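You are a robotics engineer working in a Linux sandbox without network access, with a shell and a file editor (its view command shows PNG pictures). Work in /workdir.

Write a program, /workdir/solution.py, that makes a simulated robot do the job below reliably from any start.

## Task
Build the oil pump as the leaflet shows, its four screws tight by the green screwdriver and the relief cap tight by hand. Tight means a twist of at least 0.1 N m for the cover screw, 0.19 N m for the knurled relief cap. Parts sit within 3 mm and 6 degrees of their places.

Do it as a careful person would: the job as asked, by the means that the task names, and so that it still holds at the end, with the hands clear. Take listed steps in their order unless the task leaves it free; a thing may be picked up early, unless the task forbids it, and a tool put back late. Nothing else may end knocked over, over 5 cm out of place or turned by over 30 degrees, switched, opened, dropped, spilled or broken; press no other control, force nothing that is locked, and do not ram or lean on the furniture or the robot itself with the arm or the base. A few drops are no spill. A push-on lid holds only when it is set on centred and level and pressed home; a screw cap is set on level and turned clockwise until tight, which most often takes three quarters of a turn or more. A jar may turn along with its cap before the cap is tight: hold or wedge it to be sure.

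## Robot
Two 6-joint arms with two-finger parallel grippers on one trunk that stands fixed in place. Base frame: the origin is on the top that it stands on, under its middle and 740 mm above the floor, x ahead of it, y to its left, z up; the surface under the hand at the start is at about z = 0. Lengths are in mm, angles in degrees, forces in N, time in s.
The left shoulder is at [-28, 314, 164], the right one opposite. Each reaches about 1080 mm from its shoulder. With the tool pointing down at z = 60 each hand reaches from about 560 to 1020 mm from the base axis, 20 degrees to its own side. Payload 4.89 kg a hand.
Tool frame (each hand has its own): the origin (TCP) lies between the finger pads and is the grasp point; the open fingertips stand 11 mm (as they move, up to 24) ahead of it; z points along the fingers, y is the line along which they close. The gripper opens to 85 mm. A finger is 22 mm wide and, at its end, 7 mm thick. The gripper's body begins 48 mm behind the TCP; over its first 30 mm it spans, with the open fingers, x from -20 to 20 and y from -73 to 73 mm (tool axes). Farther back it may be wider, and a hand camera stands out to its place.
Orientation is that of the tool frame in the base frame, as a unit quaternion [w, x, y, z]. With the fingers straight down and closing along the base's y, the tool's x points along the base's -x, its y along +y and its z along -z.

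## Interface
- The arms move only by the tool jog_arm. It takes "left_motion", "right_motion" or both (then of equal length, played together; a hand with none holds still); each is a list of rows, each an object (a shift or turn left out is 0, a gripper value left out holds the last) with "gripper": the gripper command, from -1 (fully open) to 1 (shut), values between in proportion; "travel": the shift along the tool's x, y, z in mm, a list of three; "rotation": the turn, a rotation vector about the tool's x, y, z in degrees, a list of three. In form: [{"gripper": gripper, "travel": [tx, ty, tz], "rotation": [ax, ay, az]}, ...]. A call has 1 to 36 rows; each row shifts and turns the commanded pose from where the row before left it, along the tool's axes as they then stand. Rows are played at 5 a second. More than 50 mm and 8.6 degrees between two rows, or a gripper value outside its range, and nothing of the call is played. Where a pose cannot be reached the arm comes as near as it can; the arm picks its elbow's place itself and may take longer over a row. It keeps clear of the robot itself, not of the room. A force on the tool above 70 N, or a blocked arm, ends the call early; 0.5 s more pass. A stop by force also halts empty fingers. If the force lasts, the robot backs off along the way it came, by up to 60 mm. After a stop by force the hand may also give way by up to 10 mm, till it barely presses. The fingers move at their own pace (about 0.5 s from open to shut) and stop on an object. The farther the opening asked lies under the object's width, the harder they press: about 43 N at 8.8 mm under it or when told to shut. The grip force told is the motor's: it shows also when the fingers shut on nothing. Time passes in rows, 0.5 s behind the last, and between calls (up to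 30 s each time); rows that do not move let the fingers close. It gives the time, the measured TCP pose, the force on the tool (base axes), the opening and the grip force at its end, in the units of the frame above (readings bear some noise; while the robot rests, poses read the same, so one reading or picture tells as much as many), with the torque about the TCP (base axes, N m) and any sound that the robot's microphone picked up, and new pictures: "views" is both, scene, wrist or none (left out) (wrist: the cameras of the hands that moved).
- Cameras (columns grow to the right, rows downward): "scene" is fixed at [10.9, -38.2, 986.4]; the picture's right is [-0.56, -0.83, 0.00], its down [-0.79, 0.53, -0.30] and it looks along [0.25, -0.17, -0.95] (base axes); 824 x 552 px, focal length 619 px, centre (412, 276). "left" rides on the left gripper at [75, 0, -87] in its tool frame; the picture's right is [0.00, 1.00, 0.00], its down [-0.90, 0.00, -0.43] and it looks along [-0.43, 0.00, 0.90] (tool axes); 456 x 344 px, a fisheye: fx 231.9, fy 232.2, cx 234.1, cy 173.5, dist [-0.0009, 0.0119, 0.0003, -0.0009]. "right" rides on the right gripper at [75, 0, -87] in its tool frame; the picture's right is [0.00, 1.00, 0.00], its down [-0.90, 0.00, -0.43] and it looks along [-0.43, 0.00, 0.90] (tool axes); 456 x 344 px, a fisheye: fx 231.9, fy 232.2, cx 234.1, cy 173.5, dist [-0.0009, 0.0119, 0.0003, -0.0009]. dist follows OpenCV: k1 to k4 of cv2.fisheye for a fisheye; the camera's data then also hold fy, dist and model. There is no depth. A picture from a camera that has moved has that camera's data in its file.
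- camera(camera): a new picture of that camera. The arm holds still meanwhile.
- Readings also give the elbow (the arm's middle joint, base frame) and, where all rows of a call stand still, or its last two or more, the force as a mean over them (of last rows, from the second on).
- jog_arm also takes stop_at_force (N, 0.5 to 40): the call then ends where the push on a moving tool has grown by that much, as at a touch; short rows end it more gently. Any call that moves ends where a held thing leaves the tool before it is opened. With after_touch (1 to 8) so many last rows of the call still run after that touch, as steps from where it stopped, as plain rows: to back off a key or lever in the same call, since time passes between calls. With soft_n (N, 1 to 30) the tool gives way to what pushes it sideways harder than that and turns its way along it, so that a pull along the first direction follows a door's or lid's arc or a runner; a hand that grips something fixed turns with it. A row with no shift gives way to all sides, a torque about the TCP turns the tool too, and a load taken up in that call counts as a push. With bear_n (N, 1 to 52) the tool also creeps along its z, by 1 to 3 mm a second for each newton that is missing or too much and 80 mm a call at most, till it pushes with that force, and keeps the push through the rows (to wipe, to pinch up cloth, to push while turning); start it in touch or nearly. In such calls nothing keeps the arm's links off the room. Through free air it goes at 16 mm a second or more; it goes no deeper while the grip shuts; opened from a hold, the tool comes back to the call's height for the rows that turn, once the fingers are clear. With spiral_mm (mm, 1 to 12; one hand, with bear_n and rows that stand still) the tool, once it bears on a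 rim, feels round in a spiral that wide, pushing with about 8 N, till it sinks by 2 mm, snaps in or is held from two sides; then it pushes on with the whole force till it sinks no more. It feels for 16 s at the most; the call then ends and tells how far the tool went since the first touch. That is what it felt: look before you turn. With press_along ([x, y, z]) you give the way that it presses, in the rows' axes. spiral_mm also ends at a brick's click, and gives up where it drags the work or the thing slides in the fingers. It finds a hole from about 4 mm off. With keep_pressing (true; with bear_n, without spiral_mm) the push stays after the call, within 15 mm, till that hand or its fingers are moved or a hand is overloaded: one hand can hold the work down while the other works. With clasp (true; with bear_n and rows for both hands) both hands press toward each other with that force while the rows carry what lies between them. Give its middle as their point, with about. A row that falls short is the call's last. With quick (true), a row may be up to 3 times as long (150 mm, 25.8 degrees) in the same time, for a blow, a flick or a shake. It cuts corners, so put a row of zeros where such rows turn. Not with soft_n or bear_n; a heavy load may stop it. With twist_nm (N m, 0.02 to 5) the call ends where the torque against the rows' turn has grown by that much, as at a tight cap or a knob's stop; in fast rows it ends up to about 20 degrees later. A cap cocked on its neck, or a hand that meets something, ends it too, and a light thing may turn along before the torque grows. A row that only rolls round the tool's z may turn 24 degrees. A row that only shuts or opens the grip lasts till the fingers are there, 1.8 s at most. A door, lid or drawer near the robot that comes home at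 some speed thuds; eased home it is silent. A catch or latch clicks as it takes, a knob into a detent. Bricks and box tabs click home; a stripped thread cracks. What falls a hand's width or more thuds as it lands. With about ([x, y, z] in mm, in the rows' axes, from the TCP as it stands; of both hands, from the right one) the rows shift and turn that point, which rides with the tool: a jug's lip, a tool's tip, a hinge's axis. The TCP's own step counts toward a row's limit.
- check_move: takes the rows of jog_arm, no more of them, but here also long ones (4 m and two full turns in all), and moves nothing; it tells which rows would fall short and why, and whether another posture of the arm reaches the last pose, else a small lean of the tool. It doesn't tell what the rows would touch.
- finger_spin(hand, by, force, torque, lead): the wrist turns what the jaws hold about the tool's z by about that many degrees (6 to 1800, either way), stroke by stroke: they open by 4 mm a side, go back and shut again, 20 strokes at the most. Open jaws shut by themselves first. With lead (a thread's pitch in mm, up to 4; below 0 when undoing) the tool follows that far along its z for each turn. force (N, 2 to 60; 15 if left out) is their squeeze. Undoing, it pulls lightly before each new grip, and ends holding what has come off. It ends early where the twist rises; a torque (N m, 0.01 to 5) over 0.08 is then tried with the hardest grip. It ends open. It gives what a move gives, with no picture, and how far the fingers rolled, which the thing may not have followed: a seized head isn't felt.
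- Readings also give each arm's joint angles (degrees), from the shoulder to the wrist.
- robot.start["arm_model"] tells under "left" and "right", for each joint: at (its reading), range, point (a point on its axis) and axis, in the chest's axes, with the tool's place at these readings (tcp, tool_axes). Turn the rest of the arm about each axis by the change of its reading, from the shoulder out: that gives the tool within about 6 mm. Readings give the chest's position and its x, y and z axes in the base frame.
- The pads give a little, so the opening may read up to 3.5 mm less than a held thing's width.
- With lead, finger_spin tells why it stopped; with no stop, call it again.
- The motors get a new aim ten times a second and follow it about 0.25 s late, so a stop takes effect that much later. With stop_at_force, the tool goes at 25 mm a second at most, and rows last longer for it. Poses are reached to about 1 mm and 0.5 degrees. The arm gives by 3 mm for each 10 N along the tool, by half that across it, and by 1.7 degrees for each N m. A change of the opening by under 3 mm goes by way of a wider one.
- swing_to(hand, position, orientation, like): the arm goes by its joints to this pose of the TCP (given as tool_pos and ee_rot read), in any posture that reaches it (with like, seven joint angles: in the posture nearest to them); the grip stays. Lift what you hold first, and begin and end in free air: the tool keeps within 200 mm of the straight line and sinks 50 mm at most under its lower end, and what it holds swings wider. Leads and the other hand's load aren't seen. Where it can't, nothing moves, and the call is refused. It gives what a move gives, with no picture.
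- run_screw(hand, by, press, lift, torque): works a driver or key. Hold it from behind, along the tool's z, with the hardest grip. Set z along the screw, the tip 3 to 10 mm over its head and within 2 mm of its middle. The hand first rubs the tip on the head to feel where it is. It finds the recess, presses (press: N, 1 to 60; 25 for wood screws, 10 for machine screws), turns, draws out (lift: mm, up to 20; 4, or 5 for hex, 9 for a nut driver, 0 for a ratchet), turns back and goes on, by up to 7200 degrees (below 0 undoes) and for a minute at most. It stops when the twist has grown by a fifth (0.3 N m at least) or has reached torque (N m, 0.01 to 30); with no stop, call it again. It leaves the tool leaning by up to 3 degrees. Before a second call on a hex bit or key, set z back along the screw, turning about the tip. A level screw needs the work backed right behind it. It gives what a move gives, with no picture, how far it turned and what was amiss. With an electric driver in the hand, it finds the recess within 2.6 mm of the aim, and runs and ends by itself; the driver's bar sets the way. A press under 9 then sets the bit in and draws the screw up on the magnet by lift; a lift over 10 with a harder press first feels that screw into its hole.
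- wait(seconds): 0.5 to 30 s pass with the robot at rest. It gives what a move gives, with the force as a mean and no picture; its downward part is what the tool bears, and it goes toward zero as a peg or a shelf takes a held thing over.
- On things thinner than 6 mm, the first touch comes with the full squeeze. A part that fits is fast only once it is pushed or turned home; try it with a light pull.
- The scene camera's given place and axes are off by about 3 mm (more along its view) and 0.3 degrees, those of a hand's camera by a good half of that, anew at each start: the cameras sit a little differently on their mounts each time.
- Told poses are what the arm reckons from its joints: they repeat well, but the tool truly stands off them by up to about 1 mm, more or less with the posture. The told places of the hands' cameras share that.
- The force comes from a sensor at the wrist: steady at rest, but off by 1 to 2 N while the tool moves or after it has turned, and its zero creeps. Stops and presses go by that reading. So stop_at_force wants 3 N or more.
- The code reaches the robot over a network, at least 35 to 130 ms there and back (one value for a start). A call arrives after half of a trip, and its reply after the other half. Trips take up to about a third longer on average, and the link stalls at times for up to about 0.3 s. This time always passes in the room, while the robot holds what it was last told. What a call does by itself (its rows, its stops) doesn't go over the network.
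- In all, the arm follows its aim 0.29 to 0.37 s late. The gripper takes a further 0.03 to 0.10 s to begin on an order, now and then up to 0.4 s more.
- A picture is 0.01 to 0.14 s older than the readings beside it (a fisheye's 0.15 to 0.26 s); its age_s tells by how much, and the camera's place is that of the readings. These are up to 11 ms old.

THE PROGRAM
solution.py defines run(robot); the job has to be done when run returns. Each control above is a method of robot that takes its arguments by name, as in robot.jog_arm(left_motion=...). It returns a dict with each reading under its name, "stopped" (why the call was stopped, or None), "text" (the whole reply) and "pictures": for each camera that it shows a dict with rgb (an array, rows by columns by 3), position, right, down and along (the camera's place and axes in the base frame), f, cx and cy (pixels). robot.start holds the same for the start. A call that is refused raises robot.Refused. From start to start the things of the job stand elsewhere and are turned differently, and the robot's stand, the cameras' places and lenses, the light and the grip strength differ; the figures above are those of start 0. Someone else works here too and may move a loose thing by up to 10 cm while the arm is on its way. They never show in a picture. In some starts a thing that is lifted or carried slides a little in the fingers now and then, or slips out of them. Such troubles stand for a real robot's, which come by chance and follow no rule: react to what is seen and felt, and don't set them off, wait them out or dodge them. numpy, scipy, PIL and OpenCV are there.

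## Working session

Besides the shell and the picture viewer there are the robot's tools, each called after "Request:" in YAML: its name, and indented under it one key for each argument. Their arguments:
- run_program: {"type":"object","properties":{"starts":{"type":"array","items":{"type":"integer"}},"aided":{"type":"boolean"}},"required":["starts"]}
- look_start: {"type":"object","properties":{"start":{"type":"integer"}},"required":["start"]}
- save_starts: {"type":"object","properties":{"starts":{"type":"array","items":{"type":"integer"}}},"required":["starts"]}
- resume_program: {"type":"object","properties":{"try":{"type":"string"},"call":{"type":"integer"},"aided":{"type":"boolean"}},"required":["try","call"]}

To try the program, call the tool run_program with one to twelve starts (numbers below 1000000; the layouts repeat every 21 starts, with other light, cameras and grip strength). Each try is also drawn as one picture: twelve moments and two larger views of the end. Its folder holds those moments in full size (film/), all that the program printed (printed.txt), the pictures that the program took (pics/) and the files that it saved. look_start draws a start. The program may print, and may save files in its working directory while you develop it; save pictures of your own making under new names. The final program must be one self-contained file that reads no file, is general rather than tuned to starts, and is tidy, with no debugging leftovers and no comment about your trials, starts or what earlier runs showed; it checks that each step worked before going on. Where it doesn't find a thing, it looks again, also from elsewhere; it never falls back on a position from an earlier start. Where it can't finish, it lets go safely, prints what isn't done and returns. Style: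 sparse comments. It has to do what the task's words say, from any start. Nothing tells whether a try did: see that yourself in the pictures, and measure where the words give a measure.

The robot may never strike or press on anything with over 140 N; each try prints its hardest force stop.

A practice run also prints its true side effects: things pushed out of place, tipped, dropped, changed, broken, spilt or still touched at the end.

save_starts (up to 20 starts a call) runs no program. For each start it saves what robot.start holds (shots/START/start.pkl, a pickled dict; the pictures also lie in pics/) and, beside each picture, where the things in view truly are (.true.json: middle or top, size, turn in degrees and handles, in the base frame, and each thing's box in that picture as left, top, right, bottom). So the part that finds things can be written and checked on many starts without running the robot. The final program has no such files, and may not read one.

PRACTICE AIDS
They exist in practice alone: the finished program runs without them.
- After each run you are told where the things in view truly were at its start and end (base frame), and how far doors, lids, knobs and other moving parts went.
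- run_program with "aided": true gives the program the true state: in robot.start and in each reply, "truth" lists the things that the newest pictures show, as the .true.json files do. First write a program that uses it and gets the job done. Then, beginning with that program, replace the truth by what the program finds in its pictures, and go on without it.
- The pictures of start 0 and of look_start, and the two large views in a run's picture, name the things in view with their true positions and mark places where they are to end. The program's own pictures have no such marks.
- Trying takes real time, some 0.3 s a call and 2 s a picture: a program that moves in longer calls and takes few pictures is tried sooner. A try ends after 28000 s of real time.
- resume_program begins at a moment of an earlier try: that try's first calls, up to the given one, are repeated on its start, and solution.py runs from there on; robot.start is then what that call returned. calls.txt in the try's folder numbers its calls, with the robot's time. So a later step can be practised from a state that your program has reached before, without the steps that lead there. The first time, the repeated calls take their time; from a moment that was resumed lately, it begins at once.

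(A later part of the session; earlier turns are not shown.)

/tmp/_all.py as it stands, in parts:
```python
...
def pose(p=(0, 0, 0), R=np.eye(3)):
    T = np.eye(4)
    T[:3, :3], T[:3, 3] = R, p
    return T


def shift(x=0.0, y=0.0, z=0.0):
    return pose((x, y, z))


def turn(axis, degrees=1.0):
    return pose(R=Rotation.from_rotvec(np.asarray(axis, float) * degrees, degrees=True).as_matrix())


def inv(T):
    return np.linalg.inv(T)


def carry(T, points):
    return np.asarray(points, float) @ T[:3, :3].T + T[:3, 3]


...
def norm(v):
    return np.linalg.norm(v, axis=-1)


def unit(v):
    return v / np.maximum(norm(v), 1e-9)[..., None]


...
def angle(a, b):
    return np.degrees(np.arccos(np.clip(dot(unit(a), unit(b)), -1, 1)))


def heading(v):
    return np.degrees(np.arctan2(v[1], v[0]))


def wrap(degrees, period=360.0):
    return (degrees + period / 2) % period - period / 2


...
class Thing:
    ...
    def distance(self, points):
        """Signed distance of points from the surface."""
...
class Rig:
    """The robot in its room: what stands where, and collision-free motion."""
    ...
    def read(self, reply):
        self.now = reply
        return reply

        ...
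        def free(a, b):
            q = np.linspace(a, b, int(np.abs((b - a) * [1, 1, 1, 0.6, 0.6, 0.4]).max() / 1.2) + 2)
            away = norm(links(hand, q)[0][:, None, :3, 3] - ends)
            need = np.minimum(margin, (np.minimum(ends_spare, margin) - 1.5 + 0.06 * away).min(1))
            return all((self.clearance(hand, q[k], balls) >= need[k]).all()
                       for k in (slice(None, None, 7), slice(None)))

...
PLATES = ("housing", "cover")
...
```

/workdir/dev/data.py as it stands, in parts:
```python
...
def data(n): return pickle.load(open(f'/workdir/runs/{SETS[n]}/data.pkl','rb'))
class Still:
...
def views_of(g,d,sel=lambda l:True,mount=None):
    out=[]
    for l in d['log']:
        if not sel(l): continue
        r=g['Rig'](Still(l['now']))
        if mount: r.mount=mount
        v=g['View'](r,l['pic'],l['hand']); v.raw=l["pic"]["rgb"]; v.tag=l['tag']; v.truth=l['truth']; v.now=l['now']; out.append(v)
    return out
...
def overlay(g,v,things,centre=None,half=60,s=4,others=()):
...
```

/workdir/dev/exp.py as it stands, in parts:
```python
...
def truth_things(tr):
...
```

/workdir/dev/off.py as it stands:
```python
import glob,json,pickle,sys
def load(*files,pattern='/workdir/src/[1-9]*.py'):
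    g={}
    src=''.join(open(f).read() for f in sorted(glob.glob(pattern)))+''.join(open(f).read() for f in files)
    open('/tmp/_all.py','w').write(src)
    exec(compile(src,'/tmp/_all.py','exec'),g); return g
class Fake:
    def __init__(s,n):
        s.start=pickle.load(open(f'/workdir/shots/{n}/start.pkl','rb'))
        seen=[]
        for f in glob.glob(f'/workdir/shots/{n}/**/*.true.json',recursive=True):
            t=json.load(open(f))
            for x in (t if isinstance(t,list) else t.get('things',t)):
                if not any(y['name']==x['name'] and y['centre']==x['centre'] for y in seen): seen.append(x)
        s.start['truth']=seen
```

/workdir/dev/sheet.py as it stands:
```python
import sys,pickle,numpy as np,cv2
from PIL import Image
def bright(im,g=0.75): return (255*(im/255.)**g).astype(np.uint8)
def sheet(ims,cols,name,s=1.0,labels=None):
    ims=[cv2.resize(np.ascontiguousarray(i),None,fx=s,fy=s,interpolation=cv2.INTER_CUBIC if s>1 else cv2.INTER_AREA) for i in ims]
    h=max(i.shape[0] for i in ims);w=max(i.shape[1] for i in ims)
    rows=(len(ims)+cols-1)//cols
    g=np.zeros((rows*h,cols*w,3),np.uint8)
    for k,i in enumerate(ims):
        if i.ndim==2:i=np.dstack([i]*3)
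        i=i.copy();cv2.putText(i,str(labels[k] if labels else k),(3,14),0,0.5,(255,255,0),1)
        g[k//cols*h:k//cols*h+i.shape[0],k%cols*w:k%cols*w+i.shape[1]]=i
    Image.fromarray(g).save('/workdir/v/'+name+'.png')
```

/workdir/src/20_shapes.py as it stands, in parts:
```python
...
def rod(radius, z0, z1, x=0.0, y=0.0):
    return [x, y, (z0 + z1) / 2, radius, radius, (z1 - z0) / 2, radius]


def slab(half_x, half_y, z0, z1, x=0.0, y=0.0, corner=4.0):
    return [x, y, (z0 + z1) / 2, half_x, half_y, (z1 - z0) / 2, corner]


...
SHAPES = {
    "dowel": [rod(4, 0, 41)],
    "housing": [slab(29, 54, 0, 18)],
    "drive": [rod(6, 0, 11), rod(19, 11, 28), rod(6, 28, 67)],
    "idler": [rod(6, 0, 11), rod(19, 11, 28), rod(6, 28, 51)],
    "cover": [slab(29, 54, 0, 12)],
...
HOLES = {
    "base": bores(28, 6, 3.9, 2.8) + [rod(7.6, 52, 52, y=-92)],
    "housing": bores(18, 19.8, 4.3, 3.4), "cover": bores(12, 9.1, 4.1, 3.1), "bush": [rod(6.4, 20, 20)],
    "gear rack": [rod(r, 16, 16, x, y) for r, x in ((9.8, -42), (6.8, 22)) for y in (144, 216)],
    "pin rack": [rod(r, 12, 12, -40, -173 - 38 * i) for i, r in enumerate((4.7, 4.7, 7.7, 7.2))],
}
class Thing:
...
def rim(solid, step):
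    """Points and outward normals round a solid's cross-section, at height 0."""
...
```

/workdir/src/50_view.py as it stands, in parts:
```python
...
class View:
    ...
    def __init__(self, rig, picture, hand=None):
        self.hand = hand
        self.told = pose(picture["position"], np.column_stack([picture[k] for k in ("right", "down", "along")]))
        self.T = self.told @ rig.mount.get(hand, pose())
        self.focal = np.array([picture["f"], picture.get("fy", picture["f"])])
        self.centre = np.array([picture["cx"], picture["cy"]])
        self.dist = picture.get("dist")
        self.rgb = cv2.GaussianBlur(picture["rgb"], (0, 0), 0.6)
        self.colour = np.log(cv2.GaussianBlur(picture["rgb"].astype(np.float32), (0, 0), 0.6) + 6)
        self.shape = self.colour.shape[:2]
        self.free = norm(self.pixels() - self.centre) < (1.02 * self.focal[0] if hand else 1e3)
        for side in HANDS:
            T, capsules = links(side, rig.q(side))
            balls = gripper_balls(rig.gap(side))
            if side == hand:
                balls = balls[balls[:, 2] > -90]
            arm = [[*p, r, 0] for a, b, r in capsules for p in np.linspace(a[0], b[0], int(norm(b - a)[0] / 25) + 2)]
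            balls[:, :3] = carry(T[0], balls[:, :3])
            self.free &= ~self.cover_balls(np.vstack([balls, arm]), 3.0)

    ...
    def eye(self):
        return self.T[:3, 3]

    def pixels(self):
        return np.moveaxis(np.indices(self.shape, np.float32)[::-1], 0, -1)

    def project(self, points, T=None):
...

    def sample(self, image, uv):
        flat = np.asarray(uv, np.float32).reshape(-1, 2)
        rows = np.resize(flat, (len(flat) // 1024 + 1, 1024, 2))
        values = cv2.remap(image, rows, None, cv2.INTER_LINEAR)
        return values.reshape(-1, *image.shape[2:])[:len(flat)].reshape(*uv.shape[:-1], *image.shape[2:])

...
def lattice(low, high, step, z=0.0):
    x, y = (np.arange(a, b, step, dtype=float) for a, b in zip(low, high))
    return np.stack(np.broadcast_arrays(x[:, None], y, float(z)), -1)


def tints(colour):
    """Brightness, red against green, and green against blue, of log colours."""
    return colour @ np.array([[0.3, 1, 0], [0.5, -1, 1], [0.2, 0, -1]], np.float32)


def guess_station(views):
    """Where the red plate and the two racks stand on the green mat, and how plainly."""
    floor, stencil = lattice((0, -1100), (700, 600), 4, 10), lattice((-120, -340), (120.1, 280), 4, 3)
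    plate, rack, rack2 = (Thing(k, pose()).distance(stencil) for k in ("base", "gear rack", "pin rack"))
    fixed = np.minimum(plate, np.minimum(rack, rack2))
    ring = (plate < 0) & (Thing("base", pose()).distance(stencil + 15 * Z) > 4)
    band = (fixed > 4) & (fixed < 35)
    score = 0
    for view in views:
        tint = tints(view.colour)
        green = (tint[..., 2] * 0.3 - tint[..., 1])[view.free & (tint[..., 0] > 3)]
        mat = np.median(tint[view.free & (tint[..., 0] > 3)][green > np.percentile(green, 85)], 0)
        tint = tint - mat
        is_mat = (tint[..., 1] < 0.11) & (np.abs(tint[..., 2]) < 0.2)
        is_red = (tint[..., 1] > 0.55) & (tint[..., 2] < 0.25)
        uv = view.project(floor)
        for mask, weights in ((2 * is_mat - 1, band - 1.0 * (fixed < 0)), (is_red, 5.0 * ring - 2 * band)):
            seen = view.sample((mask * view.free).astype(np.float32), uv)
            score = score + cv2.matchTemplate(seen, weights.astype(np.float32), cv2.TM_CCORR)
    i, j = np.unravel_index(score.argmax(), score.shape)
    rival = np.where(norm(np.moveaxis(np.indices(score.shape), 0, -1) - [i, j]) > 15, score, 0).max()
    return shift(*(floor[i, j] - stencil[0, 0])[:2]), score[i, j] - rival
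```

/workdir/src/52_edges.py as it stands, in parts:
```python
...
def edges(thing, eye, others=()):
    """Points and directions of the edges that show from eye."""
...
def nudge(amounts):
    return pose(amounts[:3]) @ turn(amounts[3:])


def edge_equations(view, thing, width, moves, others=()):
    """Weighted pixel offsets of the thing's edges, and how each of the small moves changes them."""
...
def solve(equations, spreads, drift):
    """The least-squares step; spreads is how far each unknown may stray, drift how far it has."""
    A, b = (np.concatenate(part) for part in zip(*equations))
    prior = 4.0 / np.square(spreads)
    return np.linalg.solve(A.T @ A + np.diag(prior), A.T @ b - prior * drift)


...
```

```bash
cd /workdir; python3 - <<'E'
p='/workdir/src/50_view.py';s=open(p).read()
s=s.replace('''        self.colour = np.log(cv2.GaussianBlur(picture["rgb"].astype(np.float32), (0, 0), 0.6) + 6)
        self.shape = self.colour.shape[:2]
''','''        self.shape = self.rgb.shape[:2]
        self.backdrop = None
''')
s=s.replace('''    def sample(self''','''    def cast(self, points, level=0.0):
        """Where the lines of sight through points meet a level plane."""
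        return self.eye + (points - self.eye) * (self.eye[2] - level) / np.maximum(self.eye[2] - points[..., 2:], 20)

    def floor(self):
        """Where each pixel's line of sight meets the table."""
        flat = (self.pixels() - self.centre) / self.focal
        spread = norm(flat) + 1e-9
        off_axis = spread / np.polyval([*self.dist[::-1], 1], spread ** 2)
        rays = np.dstack([flat * (np.sin(off_axis) / spread)[..., None], np.cos(off_axis)]) @ self.T[:3, :3].T
        return self.eye + rays * self.eye[2] / np.maximum(-rays[..., 2:], 1e-3)

    def paint(self, image, points, value):
        """Fills the outline of a convex set of points."""
        points = points[angle(points - self.eye, self.T[:3, 2]) < 84]
        if len(points) > 2:
            cv2.fillConvexPoly(image, cv2.convexHull(np.int32(self.project(points) * 16)), value, shift=4)

    def sample(self''')
s=s.replace('''def tints(colour):
    """Brightness, red against green, and green against blue, of log colours."""
    return colour @ np.array([[0.3, 1, 0], [0.5, -1, 1], [0.2, 0, -1]], np.float32)''','''def tints(rgb):
    """Brightness, red against green, and green against blue, on a log scale."""
    return np.log(rgb + np.float32(6)) @ np.array([[0.3, 1, 0], [0.5, -1, 1], [0.2, 0, -1]], np.float32)''').replace('tints(view.colour)','tints(view.rgb)')
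open(p,'w').write(s)
p='/workdir/src/20_shapes.py';s=open(p).read()
s=s.replace('''    "trunk"''','''    "leaflet": [slab(1, 211, 0, 298, corner=0)],
    "trunk"''')
s+='''

def ends(solid, step=4.0, grow=0.0):
    """The lower and the upper rim of a solid."""
    solid = np.add(solid, [0, 0, 0, grow, grow, 0, max(grow, -solid[6])])
    return np.array([rim(solid, step)[0] + (solid[2] + side * solid[5]) * Z for side in (-1, 1)])
'''
open(p,'w').write(s)
E
cat > src/53_find.py <<'E'


# ---------------------------------------------------------------- finding parts by their outlines

# Mean and spread of the tints of each surface, taken against those of the mat.
PAINTS = {
    "steel": ((0.55, 0.14, -0.16), (0.45, 0.06, 0.06)), "mirror": ((-0.5, 0.11, -0.05), (0.55, 0.08, 0.08)),
    "black": ((-1.4, 0.12, -0.12), (0.6, 0.1, 0.11)), "brass": ((0.2, 0.21, 0.08), (0.45, 0.07, 0.1)),
    "gold": ((-0.2, 0.53, 0.87), (0.6, 0.15, 0.28)), "gleam": ((0.6, 0.24, 0.3), (0.4, 0.13, 0.28)),
    "blue": ((-0.3, -0.38, -0.65), (0.7, 0.16, 0.2)), "green": ((0.1, -0.28, 0.38), (0.35, 0.11, 0.12)),
    "rubber": ((-0.6, 0.26, -0.07), (0.4, 0.06, 0.07)),
}
LOOKS = {
    "dowel": ("steel", "mirror"), "housing": ("blue",), "drive": ("steel", "mirror"), "cover": ("steel",),
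    "idler": ("black", "mirror", "steel"), "bush": ("gold", "gleam"), "screw": ("brass",), "spring": ("gold",),
    "piston": ("steel", "mirror"), "cap": ("gold", "gleam"), "driver": ("green", "rubber", "mirror"),
}
COUNTS = dict.fromkeys(LOOKS, 1) | {"dowel": 2, "bush": 2, "screw": 4}
MAT, LINE, PLATE, RACK, BLOCK = range(1, 6)
FACES = {("base", 0): BLOCK, ("base", 1): PLATE, ("gear rack", 0): RACK, ("pin rack", 0): RACK}
MARKS = {"base": [slab(7.5, 43, 7, 7, -41, corner=0)], "gear rack": [rod(4, 16, 17, 44, 120), rod(4, 16, 17, -64, 240)],
         "pin rack": [rod(4, 12, 13, 39, -299), rod(4, 12, 13, -59, -161)]}
SOCKETS = {"dowel": [(-40, -173), (-40, -211)], "screw": [(20, -173 - 38 * i) for i in range(4)]}


def density(tint, mean, spread):
    spread = np.float32(spread)
    return np.exp(-0.5 * np.square((tint - np.float32(mean)) / spread).sum(-1)) / spread.prod(-1)


def ground_labels(rig, view):
    """Which fixed surface each pixel would show with no part in the way; 0 where that is not known."""
    x, y, _ = np.moveaxis(carry(inv(rig.station), view.floor()), -1, 0)
    labels = np.select([(np.abs(x - 20) > 320) | (np.abs(y + 15) > 362), np.abs(y - 300) > 8, np.abs(y - 300) < 4],
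                       [0, MAT, LINE]).astype(np.uint8)
    solids = [(solid[2] + solid[5], FACES.get((thing.kind, i), 0), thing.T, solid)
              for thing in rig.things if thing.built or thing.kind not in LOOKS
              for i, solid in enumerate([*thing.solids, *HOLES.get(thing.kind, ()), *MARKS.get(thing.kind, ())])]
    for _, label, T, solid in sorted(solids, key=lambda s: s[0] + s[2][2, 3] - 0.1 * bool(s[1])):
        rims = ends(solid, 1 + max(solid[3:5]) / 6, 2.0)
        view.paint(labels, carry(T, np.linspace(*rims, int(solid[5] / 25) + 2).reshape(-1, 3)), 0)
        if label:
            view.paint(labels, carry(T, ends(solid, 6, -2.0)[1]), label)
    return labels * view.free


def local_mean(tint, where, spread):
    """The tint of a surface as it varies across the picture, leaving out whatever lies on it."""
    small, where = tint[1::3, 1::3], where[1::3, 1::3]
    mean = np.broadcast_to(np.median(small[where], 0), small.shape)
    for blur, slack in ((13, 1.7), (4.5, 1.3)):
        weight = np.float32(where & (norm((small - mean) / spread) < slack))[..., None]
        sums = cv2.GaussianBlur(np.dstack([(small - mean) * weight, weight]), (0, 0), blur)
        mean = mean + sums[..., :3] / (sums[..., 3:] + 0.01)
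    return cv2.resize(mean, tint.shape[1::-1])


def read_backdrop(rig, view):
    """Per pixel: the tints against the mat, how well the fixed surface explains them, and if that is known."""
    labels, tint = ground_labels(rig, view), tints(view.rgb)
    if np.count_nonzero(labels == MAT) < 400:
        return np.zeros((*view.shape, 5), np.float32)
    mat = local_mean(tint, labels == MAT, (0.7, 0.07, 0.12))
    noise = np.sqrt(1 + np.square(30 * np.exp(-tint[..., :1])) * np.float32([0, 1, 1]))
    change, known = tint - mat, labels == MAT
    for label, spread in ((LINE, (1, 3, 6)), (PLATE, (1.5, 4, 1.3)), (RACK, (1, 1, 1)), (BLOCK, (1, 1, 1))):
        where = labels == label
        if where[1::3, 1::3].sum() > 15:
            own = local_mean(tint, where, np.multiply(spread, (0.35, 0.07, 0.12)))
            change[where], noise[where] = (tint - own)[where], noise[where] * spread
            known |= where
    fit = density(change, 0, noise * (0.1, 0.027, 0.03)) + 0.25 * density(change, (-0.4, 0, 0), noise * (0.4, 0.04, 0.05))
    return np.dstack([tint - mat, np.log(fit + 1e-3) * view.free, known]).astype(np.float32)


def evidence(rig, view, points, kind=None):
    """From -1 to 1: how much the pixels at points speak for a part (of that kind) and against the backdrop."""
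    if view.backdrop is None:
        view.backdrop = read_backdrop(rig, view)
    values = view.sample(view.backdrop, view.project(points))
    tint, ground, known = values[..., :3], np.exp(values[..., 3]), values[..., 4]
    if kind is None:
        odds = 25 / ground
    else:
        fits = {name: density(tint, *paint) for name, paint in PAINTS.items()}
        odds = (np.max([fits[name] for name in LOOKS[kind]], 0) + 1) / (ground / 3 + 0.06 * sum(fits.values()) + 1)
    return np.clip(np.log(odds) / 2.3, -1, 1) * np.where(ground > 60, 1, known), np.maximum(known, ground > 60)


def sharpness(view, points):
    """Pixels per square millimetre of a level plane at points."""
    to = view.eye - points
    return (view.focal[0] / norm(to)) ** 2 * np.clip(unit(to)[..., 2], 0, 1)


def best_views(views, point, count=6):
    """The sharpest views of point, from different sides as far as possible."""
    ring = point + 12 * np.vstack([np.eye(3), -np.eye(3)])
    worth = np.array([sharpness(v, point) * v.sample(v.free.view(np.uint8), v.project(ring)).mean() ** 2 for v in views])
    sides, chosen = np.array([v.eye - point for v in views]), []
    while len(chosen) < count and worth.max() > 0.12:
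        chosen.append(views[worth.argmax()])
        worth = worth * np.minimum(angle(sides, sides[worth.argmax()]) / 25, 1)
    return chosen


def shadow(image, view, thing_rims, origin, cell, value=1):
    """Draws solids as the view casts them on the level of origin; image rows go along x."""
    for points in thing_rims:
        spots = (view.cast(points, origin[2]) - origin)[:, 1::-1] / cell
        cv2.fillConvexPoly(image, cv2.convexHull(np.int32(spots * 16)), value, shift=4)


def rims_of(kind, grow=0.0):
    return [ends(solid, max(solid[3:5]) / 2.5, grow).reshape(-1, 3) for solid in SHAPES[kind]]


def unexplained(rig, view, plane, cell, others, kind=None):
    """The evidence over a lattice, less what the other things account for."""
    odds, known = evidence(rig, view, plane, kind)
    taken = np.zeros(plane.shape[:2], np.uint8)
    for other in others:
        shadow(taken, view, [carry(other.T, r) for r in rims_of(other.kind, 1.0)], plane[0, 0], cell)
    return np.where(taken, np.minimum(odds, 0), odds).astype(np.float32), np.float32(known * (1 - taken * (odds > 0)))


def match(rig, views, kind, centre, reach, turns, levels, others):
    """The part's best pose near centre; turns are its attitudes and levels the heights of its lowest point."""
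    part = Thing(kind, pose())
    middle, cell = part.middle, max(part.radius / 26, 0.9)
    rims = [r - middle for r in rims_of(kind, -0.5 * cell)]
    holes = [ends(hole, 6)[1] - middle for hole in HOLES.get(kind, ()) if hole[3] > 8]
    rests = -(np.vstack(rims) @ turns[:, 2, :3].T).min(0)
    steps = np.arange(-int(reach / cell), int(reach / cell) + 1) * cell
    spots = np.stack(np.meshgrid(centre[0] + steps, centre[1] + steps, levels, indexing="ij"), -1).reshape(-1, 3)
    scores, maps = np.zeros((len(turns), len(spots)), np.float32), []
    for view in views:
        half = reach + 1.35 * part.radius + 14
        plane = lattice(centre[:2] - half, centre[:2] + half, cell, centre[2])
        odds, known = unexplained(rig, view, plane, cell, others, kind)
        weight = np.float32(np.minimum(sharpness(view, plane), 1.5) * cell ** 2)
        maps.append((view, plane[0, 0], odds * weight, known * weight))

    def total(k, places, layer):
        result = 0
        anchor = places.mean(0)
        for view, origin, *layers in maps:
            seen = view.cast(anchor, centre[2])
            size = int(np.abs(view.cast(anchor + carry(turns[k], np.vstack(rims)), centre[2]) - seen).max() / cell) + 1
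            stencil = np.zeros((2 * size + 1,) * 2, np.float32)
            for outlines, value in ((rims, 1), (holes, 0)):
                shadow(stencil, view, [anchor + carry(turns[k], r) for r in outlines],
                       seen - size * cell * (X + Y), cell, value)
            sums = cv2.filter2D(layers[layer], -1, stencil, borderType=cv2.BORDER_CONSTANT)
            result = result + view.sample(sums, (view.cast(places, centre[2]) - origin)[:, 1::-1] / cell)
        return result

    for k, rest in enumerate(rests):
        scores[k] = total(k, spots + rest * Z, 0)
    k, i = np.unravel_index(scores.argmax(), scores.shape)
    place = spots[i] + rests[k] * Z
    part.T = pose(place) @ turns[k] @ pose(-middle)
    part.score, area = (float(total(k, place[None], layer)[0]) for layer in (0, 1))
    part.quality = part.score / (area + 30)
    return part
E
cat > dev/vt.py <<'E'
import sys,time;sys.path.insert(0,'/workdir/dev')
from data import *
g=load('/workdir/dev/exp.py');globals().update(g);np.set_printoptions(precision=1,suppress=True,linewidth=200)
cv2.setNumThreads(1)
cal=pickle.load(open('/workdir/v/cal.pkl','rb'))
LEAF={12:(324,-25),0:(324,25),4:(324,-25),14:(324,-25),16:(331,-9),18:(293,-27),19:(321,-66)}
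def world(n,sel=lambda l:True):
    d=data(n);r=Rig(Still(d['log'][0]['now']));r.station,r.mount=cal[n]
    r.things+=[Thing(k,r.station) for k in('base','gear rack','pin rack','neighbour')]
    r.things.append(Thing('leaflet',r.station@shift(LEAF[n][0]-96.5,LEAF[n][1])@turn(Y,26.8)))
    V=views_of(g,d,sel,r.mount)
    return r,V
def truths(V):
    seen={}
    for v in V:
        for t in v.truth:
            for k in [k for k in seen if k[0]==t['name'] and (norm(np.array(k[1])-t['centre'])<6 or t['name'] not in('dowel pin','cover screw','bronze bush'))]: del seen[k]
            seen[t['name'],tuple(t['centre'])]=t
    return truth_things(seen.values())
E
cat > /tmp/a.py <<'E'
import sys;sys.path.insert(0,'/workdir/dev')
from vt import *
ims=[]
for n,i in((0,6),(14,20),(19,16),(18,24)):
    r,V=world(n);v=V[i];t0=time.time()
    e,k=evidence(r,v,v.floor());print(time.time()-t0)
    col=lambda e,k:np.uint8(np.clip(np.dstack([-e*200+40*(1-k),e*255+40*(1-k),90*(1-k)]),0,255))
    ims+=[bright(v.raw),col(e,k),col(*evidence(r,v,v.floor(),'drive')),col(*evidence(r,v,v.floor(),'screw'))]
sheet(ims,4,'a',.88)
E
python3 /tmp/a.py
```

```text
0.1805706024169922
0.19260835647583008
0.17737388610839844
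0.1620311737060547
```

View /workdir/v/a.png

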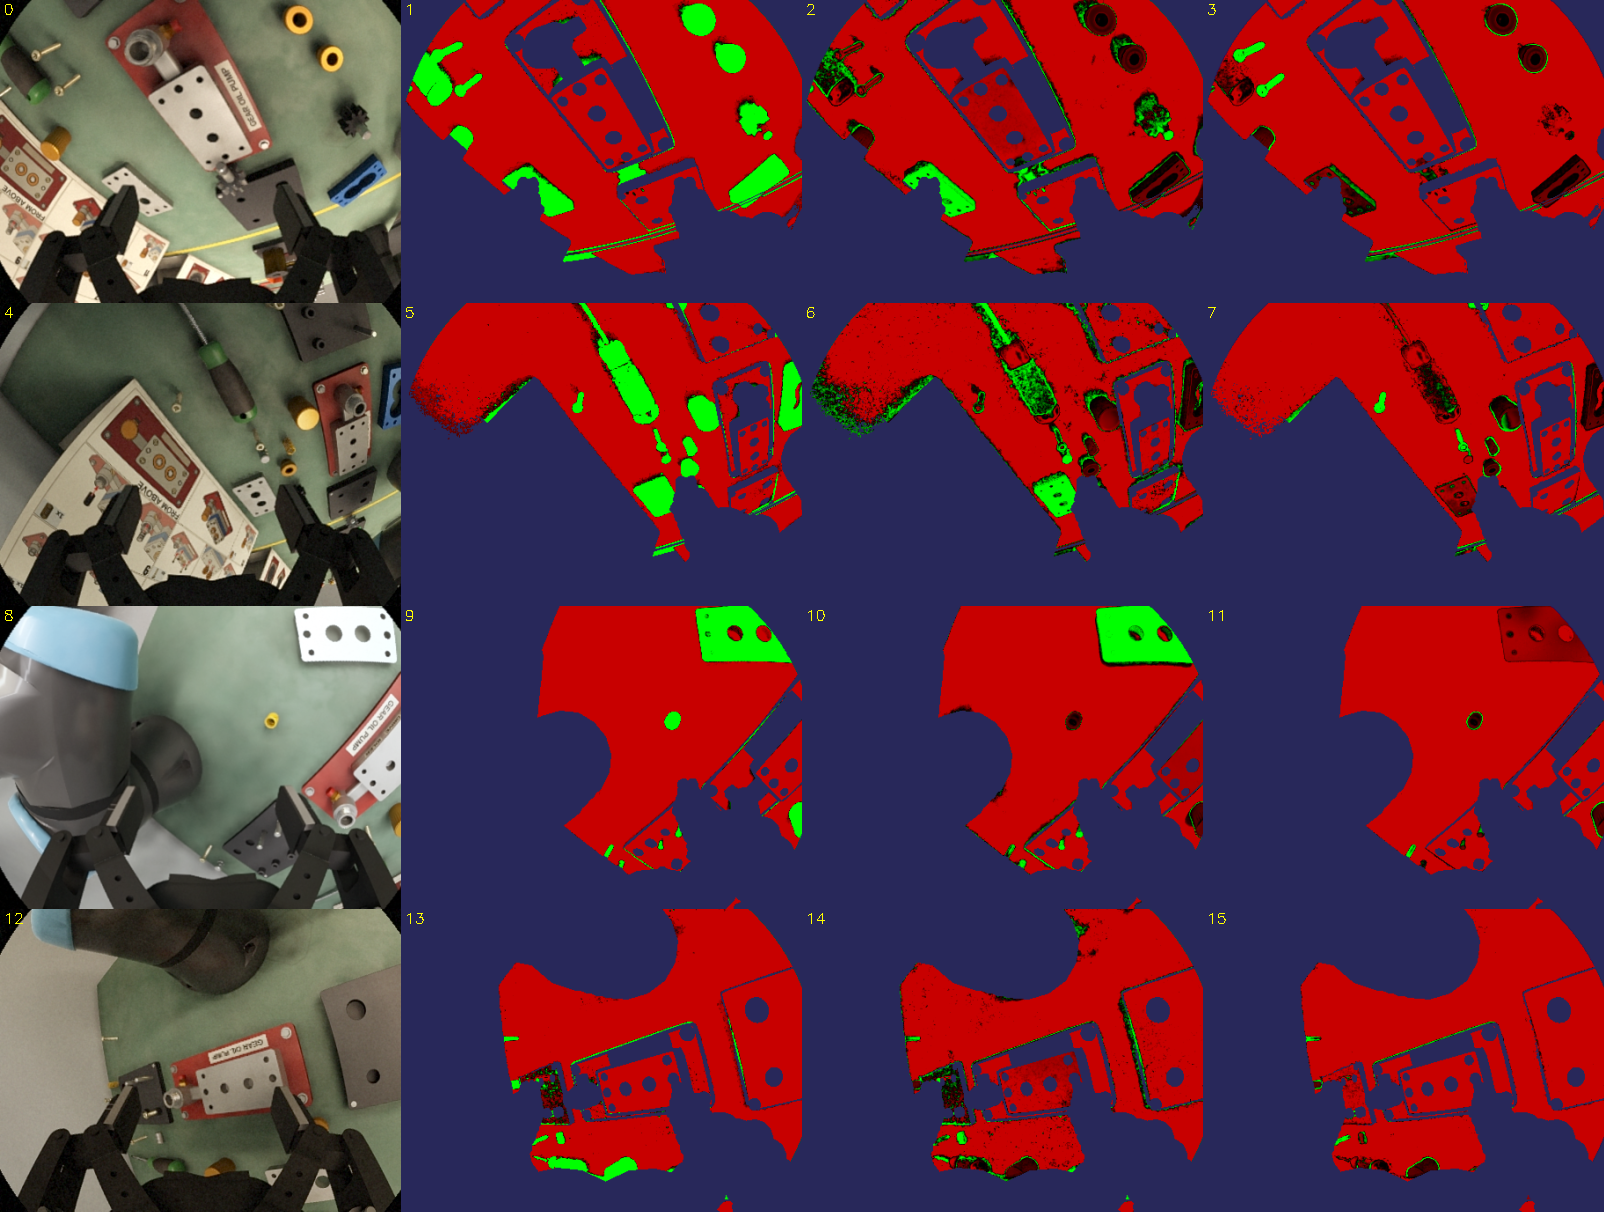

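```bash
cd /workdir; cat >> src/53_find.py <<'E'


def attitudes(kind):
    """Groups of attitudes in which a part may rest; the first is the usual one."""
    if kind in PLATES:
        return [np.array([turn(Z, yaw) for yaw in range(0, 180, 6)])]
    if kind == "driver":
        return [np.array([turn(Z, yaw) @ turn(Y, 86.5) for yaw in range(0, 360, 5)])]
    tilts = {"drive": (42, 70, 90, 108), "idler": (42, 70, 90, 120), "bush": (72, 90, 180), "screw": (86,)}
    return [pose()[None], np.array([turn(Z, yaw) @ turn(Y, tilt) for tilt in tilts.get(kind, (90,))
                                    for yaw in range(0, 360 if kind in tilts else 180, 15)[:1 if tilt == 180 else None]])]


def lowest(thing):
    return carry(thing.T, np.vstack(rims_of(thing.kind)))[:, 2].min()


def support_levels(rig, point, reach):
    """Heights on which a part near point may rest."""
    solids = [(t.T, s) for t in rig.things if t.built or t.kind in MARKS for s in t.solids if min(s[3:5]) > 8]
    tops = {round(T[2, 3] + s[2] + s[5]) for T, s in solids
            if (np.abs(carry(inv(T), point) - s[:3])[:2] < s[3:5] + reach).all()}
    return sorted(tops | {0} | ({4} if tops & {12, 16} else set()))


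def polish(rig, views, part, others):
    """Betters a rough match by a finer search and then by the part's edges."""
    upright = angle(part.axis, Z) < 3
    level, R = lowest(part), pose(R=part.T[:3, :3])
    turns = [R]
    if part.kind in PLATES or not upright:
        leans = (0,) if part.kind in (*PLATES, "driver") else (-14, -7, 0, 7, 14)
        step = 1.5 if len(leans) == 1 else 4
        turns = [turn(Z, step * k) @ R @ turn(Y, lean) for k in range(-2, 3) for lean in leans]
    levels = support_levels(rig, part.middle, part.radius)
    if not upright:
        levels = np.unique(np.clip(level + np.arange(-4, 5, 2.0), 0, None))
    part = match(rig, views, part.kind, part.middle, 5, np.array(turns), levels, others)
    spreads = [3, 3, 0.01, 0.01, 0.01, 3 if part.kind in PLATES else 0.01] if upright else [2, 2, 1, 3, 3, 3]
    fit_edges(part, views, spreads, others + [t for t in rig.things if t.built or t.kind in MARKS])
    return part


def identify(rig, views, seed, others):
    """The part that best explains what the views show at seed, or None."""
    patch = lattice(seed[:2] - 6, seed[:2] + 6.1, 1.5, seed[2])
    found = []
    for kind in LOOKS:
        hint = np.mean([np.maximum(unexplained(rig, v, patch, 1.5, others, kind)[0], 0).mean() for v in views])
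        radius = Thing(kind, pose()).radius
        for rank, turns in enumerate(attitudes(kind) if hint > 0.06 else ()):
            levels = support_levels(rig, seed, radius)
            part = match(rig, views, kind, seed, 0.8 * radius + 5, turns, levels, others)
            if part.distance(seed) < 12 and part.quality > 0.15:
                found.append((part.score * part.quality ** 0.5 * (1 - 0.15 * rank), part))
    found = [part for worth, part in sorted(found, key=lambda f: -f[0]) if worth > 0.6 * max(f[0] for f in found)]
    found = [polish(rig, views, part, others) for part in found[:3]]
    return max(found, key=lambda p: p.score * p.quality ** 0.5 * (1 if angle(p.axis, Z) < 3 else 0.85), default=None)


def seeds(rig, views, low, high, others):
    """Points at which most views show something not yet explained, the largest first."""
    maps, planes = [], [lattice(low, high, 2.0, z) for z in (9, 20, 32, 43)]
    for plane in planes:
        sums, weights = 0, 0.25
        for view in views:
            sharp = np.minimum(sharpness(view, plane), 1)
            if sharp.max() > 0.25:
                odds, known = unexplained(rig, view, plane, 2.0, others)
                sums, weights = sums + odds * sharp, weights + known * sharp
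        maps.append(cv2.GaussianBlur(np.float32(sums / weights + 0 * plane[..., 0]), (0, 0), 0.8))
    best = np.max(maps, 0)
    bulk = cv2.GaussianBlur(np.maximum(best, 0), (0, 0), 3) * (best > 0.4)
    peaks = np.argwhere((bulk == ndimage.maximum_filter(bulk, 7)) & (bulk > 0))
    level = np.argmax([cv2.GaussianBlur(m, (0, 0), 2) for m in maps], 0)
    return [planes[level[i, j]][i, j] for i, j in sorted(peaks, key=lambda p: -bulk[tuple(p)])]


def loose(rig):
    held = [load[0] for load in rig.load.values() if load]
    return [t for t in rig.things if t.kind in LOOKS and not t.built and t not in held]


def discover(rig, views, low, high):
    """Adds the parts that the views show between two corners and that are not yet known."""
    for seed in seeds(rig, views, low, high, loose(rig)):
        near, others = best_views(views, seed), [t for t in loose(rig) if t.distance(seed) < 170]
        patch = lattice(seed[:2] - 2, seed[:2] + 2.1, 1.0, seed[2])
        marks = np.array([[m.mean() for m in unexplained(rig, v, patch, 1.0, others)] for v in near]).reshape(-1, 2)
        if marks[:, 1].sum() > 1.3 and marks[:, 0].sum() > 0.35 * marks[:, 1].sum():
            part = identify(rig, near, seed, others)
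            if part and part.quality > 0.3:
                rig.things.append(part)
E
cat >> src/52_edges.py <<'E'


def fit_edges(thing, views, spreads, others=(), frame=np.eye(4), widths=(2, 2, 1.5, 1.5, 1.2, 1.2, 1, 1)):
    """Moves the thing onto its edges; spreads says how far it may shift and turn about frame's axes."""
    rough, drift = thing.T, np.zeros(6)
    pivot = pose(thing.middle, frame[:3, :3])
    moves = [pivot @ nudge(step) @ inv(pivot) for step in np.eye(6)]
    for width in widths:
        drift += 1.4 * solve([edge_equations(v, thing, width, moves, others) for v in views], spreads, drift)
        thing.T = pivot @ nudge(drift) @ inv(pivot) @ rough
    return drift
E
cat >> dev/vt.py <<'E'
def compare(found,th,verbose=True):
    found=list(found);bad=0
    for t in sorted(th,key=lambda t:t.kind):
        c=[f for f in found if f.kind==t.kind and norm(f.middle-t.middle)<25]
        if not c: print('   MISSED',t.kind,t.middle,t.raw['tilt']);bad+=1;continue
        f=min(c,key=lambda f:norm(f.middle-t.middle));found.remove(f)
        e=f.middle-t.middle;ang=abs(wrap(heading(f.T[:3,0])-heading(t.T[:3,0]),180)) if t.kind in PLATES else angle(f.axis,t.axis)
        if verbose or norm(e)>2 or ang>3 or f.quality<.5: print('   %-8s'%t.kind,e,'ang %.1f tilt %d/%d  q %.2f s %d'%(ang,angle(f.axis,Z),angle(t.axis,Z),f.quality,f.score))
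    for f in found: print('   EXTRA',f.kind,f.middle,'tilt %d q %.2f s %d'%(angle(f.axis,Z),f.quality,f.score))
E
sed -i "s/    V=views_of(g,d,sel,r.mount)/    r.things.append(Thing('leaflet',r.station@shift(227.5,525)@turn(Y,26.8)))\n&/" dev/vt.py
cat > dev/t_find.py <<'E'
import sys;sys.path.insert(0,'/workdir/dev')
from vt import *
for n in map(int,sys.argv[2:]):
    r,V=world(n,lambda l:not l['tag'].startswith('near'));t0=time.time();c=r.station[:2,3]
    discover(r,V,c+[-290,-385],c+[290,345]);print(n,len(V),round(time.time()-t0))
    compare(loose(r),truths(V),sys.argv[1]=='v')
    pickle.dump([(t.kind,t.T) for t in loose(r)],open(f'/workdir/v/found{n}.pkl','wb'))
E
export OMP_NUM_THREADS=1; python3 dev/t_find.py v 0 > /tmp/o1 2>&1 & python3 dev/t_find.py v 12; wait; cat /tmp/o1
```

```text
12 46 63
   bush     [ 0.8  0.4 -0. ] ang 0.0 tilt 0/0  q 0.64 s 1577
   bush     [ 0.8  0.7 -0. ] ang 0.0 tilt 0/0  q 0.78 s 2034
   cap      [ 1.5  1.  -0. ] ang 0.0 tilt 0/0  q 0.79 s 4531
   cover    [ 1.4 -0.  -0. ] ang 0.1 tilt 0/0  q 0.84 s 26268
   dowel    [ 1.3 -0.1 -0.5] ang 0.0 tilt 0/0  q 0.49 s 326
   MISSED dowel [ 260. -598.   25.] 0
   drive    [ 1.1  0.9 -0.5] ang 0.0 tilt 0/0  q 0.70 s 4531
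   driver   [ 0.3  1.5 -3.9] ang 3.8 tilt 86/89  q 0.74 s 13091
   housing  [ 0.7  0.5 -0. ] ang 0.2 tilt 0/0  q 0.89 s 14475
   idler    [ 6.4 -0.7  8.5] ang 121.0 tilt 0/121  q 0.65 s 5317
   piston   [ 0.9  0.5 -0. ] ang 0.0 tilt 0/0  q 0.85 s 1175
   MISSED screw [ 192. -501.   20.] 0
   screw    [ 1.6  0.6 -0. ] ang 0.0 tilt 0/0  q 0.92 s 1165
   screw    [ 0.8 -0.  -0. ] ang 0.0 tilt 0/0  q 0.88 s 1012
   screw    [1.2 0.4 0. ] ang 0.0 tilt 0/0  q 0.92 s 1356
   spring   [ 1.1 -0.6 -0. ] ang 0.0 tilt 0/0  q 0.72 s 1165
   EXTRA cover [ 584.3 -231.7    6. ] tilt 0 q 0.84 s 2128
0 35 76
   bush     [ 0.6  1.1 -0. ] ang 0.0 tilt 0/0  q 0.79 s 2816
   bush     [ 0.6  1.2 -0. ] ang 0.0 tilt 0/0  q 0.79 s 2630
   cap      [ 0.1  1.3 -0. ] ang 0.0 tilt 0/0  q 0.77 s 4306
   cover    [-0.2  1.5 -0. ] ang 0.1 tilt 0/0  q 0.84 s 17714
   dowel    [ 0.7  0.8 -0.5] ang 0.0 tilt 0/0  q 0.36 s 218
   dowel    [ 0.8  0.9 -0.5] ang 0.0 tilt 0/0  q 0.34 s 203
   MISSED drive [ 312. -109.   25.] 70
   driver   [ 0.5 -1.7 -3.2] ang 3.3 tilt 86/89  q 0.78 s 10994
   housing  [ 0.2  1.5 -0. ] ang 0.0 tilt 0/0  q 0.84 s 11463
   idler    [ 0.1  0.5 -0.5] ang 0.0 tilt 0/0  q 0.70 s 5003
   piston   [1.2 1.7 0.2] ang 88.3 tilt 83/89  q 0.85 s 1403
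   screw    [0.  1.1 0. ] ang 0.0 tilt 0/0  q 0.84 s 1048
   screw    [ 0.  1. -0.] ang 0.0 tilt 0/0  q 0.74 s 790
   screw    [0.1 0.5 0. ] ang 0.0 tilt 0/0  q 0.88 s 802
   screw    [ 0.4  0.3 -0. ] ang 0.0 tilt 0/0  q 0.92 s 797
   spring   [ 0.  -0.1 -0. ] ang 0.0 tilt 0/0  q 0.69 s 931
   EXTRA idler [ 312.6 -101.7   22.6] tilt 66 q 0.72 s 5132
   EXTRA idler [594.8  37.2  25.5] tilt 0 q 0.47 s 1047
```

```bash
cd /workdir; export OMP_NUM_THREADS=1; python3 dev/t_find.py q 4 14 > /tmp/o1 2>&1 & python3 dev/t_find.py q 16 18 19; wait; cat /tmp/o1
cat > /tmp/a.py <<'E'
import sys;sys.path.insert(0,'/workdir/dev')
from vt import *
ims=[]
for n,k in((12,'idler'),(0,'drive'),(14,'drive'),(16,'drive'),(19,'idler'),(0,'piston')):
    r,V=world(n);t=[t for t in truths(V) if t.kind==k][0]
    F=[Thing(*a) for a in pickle.load(open(f'/workdir/v/found{n}.pkl','rb'))];F=[f for f in F if norm(f.middle-t.middle)<30]
    for v in best_views(V,t.middle,6): ims.append(overlay(g,v,[],t.middle,44,3))
sheet(ims,6,'a')
E
python3 /tmp/a.py
```

```text
16 38 87
   dowel    [ 0.5 -0.3 -0.5] ang 0.0 tilt 0/0  q 0.40 s 276
   MISSED drive [ 231. -408.   25.] 69
   driver   [ 0.2 -2.9 -3.2] ang 3.4 tilt 86/89  q 0.72 s 10999
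   EXTRA idler [ 230.4 -395.1   25.5] tilt 0 q 0.76 s 5083
   EXTRA driver [ 590.8 -173.1   13.5] tilt 87 q 0.79 s 1534
18 37 96
   MISSED dowel [ 210. -610.   25.] 0
   MISSED dowel [ 210. -648.   25.] 0
   driver   [-0.7 -5.  -3.5] ang 3.3 tilt 86/89  q 0.70 s 13063
   piston   [-0.7 -0.1 -1. ] ang 85.3 tilt 89/89  q 0.79 s 1317
   screw    [-0.4 -1.1 -4. ] ang 0.0 tilt 0/0  q 0.58 s 246
   EXTRA cover [ 536.5 -283.3    6. ] tilt 0 q 0.50 s 2310
   EXTRA driver [ 591.7 -121.3   11.8] tilt 87 q 0.52 s 616
19 35 73
   cover    [ 0.2 -0.7  4. ] ang 0.2 tilt 0/0  q 0.83 s 20514
   dowel    [ 0.2 -0.3 -0.5] ang 0.0 tilt 0/0  q 0.43 s 263
   MISSED dowel [ 260. -398.   25.] 0
   MISSED drive [319.  84.  34.] 0
   driver   [-0.6 -1.9 -3.4] ang 3.3 tilt 86/89  q 0.77 s 10069
   idler    [ 3.7 -0.4  8.5] ang 120.0 tilt 0/119  q 0.64 s 4027
   EXTRA idler [318.5  84.5  25.5] tilt 0 q 0.62 s 3219
4 39 80
   dowel    [ 0.9  1.2 -0.5] ang 0.0 tilt 0/0  q 0.35 s 210
   dowel    [ 0.8  1.  -0.5] ang 0.0 tilt 0/0  q 0.44 s 246
   driver   [ 0.9 -0.7 -3.4] ang 3.3 tilt 86/89  q 0.72 s 13909
   EXTRA driver [ 639.3 -170.6   11.6] tilt 88 q 0.51 s 749
   EXTRA cover [ 584.3 -329.3    6. ] tilt 0 q 0.70 s 1362
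14 34 90
   dowel    [ 0.6  0.4 -0.5] ang 0.0 tilt 0/0  q 0.33 s 224
   dowel    [-0.1  0.  -0.5] ang 0.0 tilt 0/0  q 0.47 s 239
   drive    [ 0.5  2.2 -1.2] ang 96.5 tilt 106/108  q 0.77 s 2992
   driver   [ 0.2  0.6 -3.1] ang 4.0 tilt 86/89  q 0.75 s 12572
   EXTRA driver [ 586.5 -270.8   11.7] tilt 88 q 0.54 s 455
```

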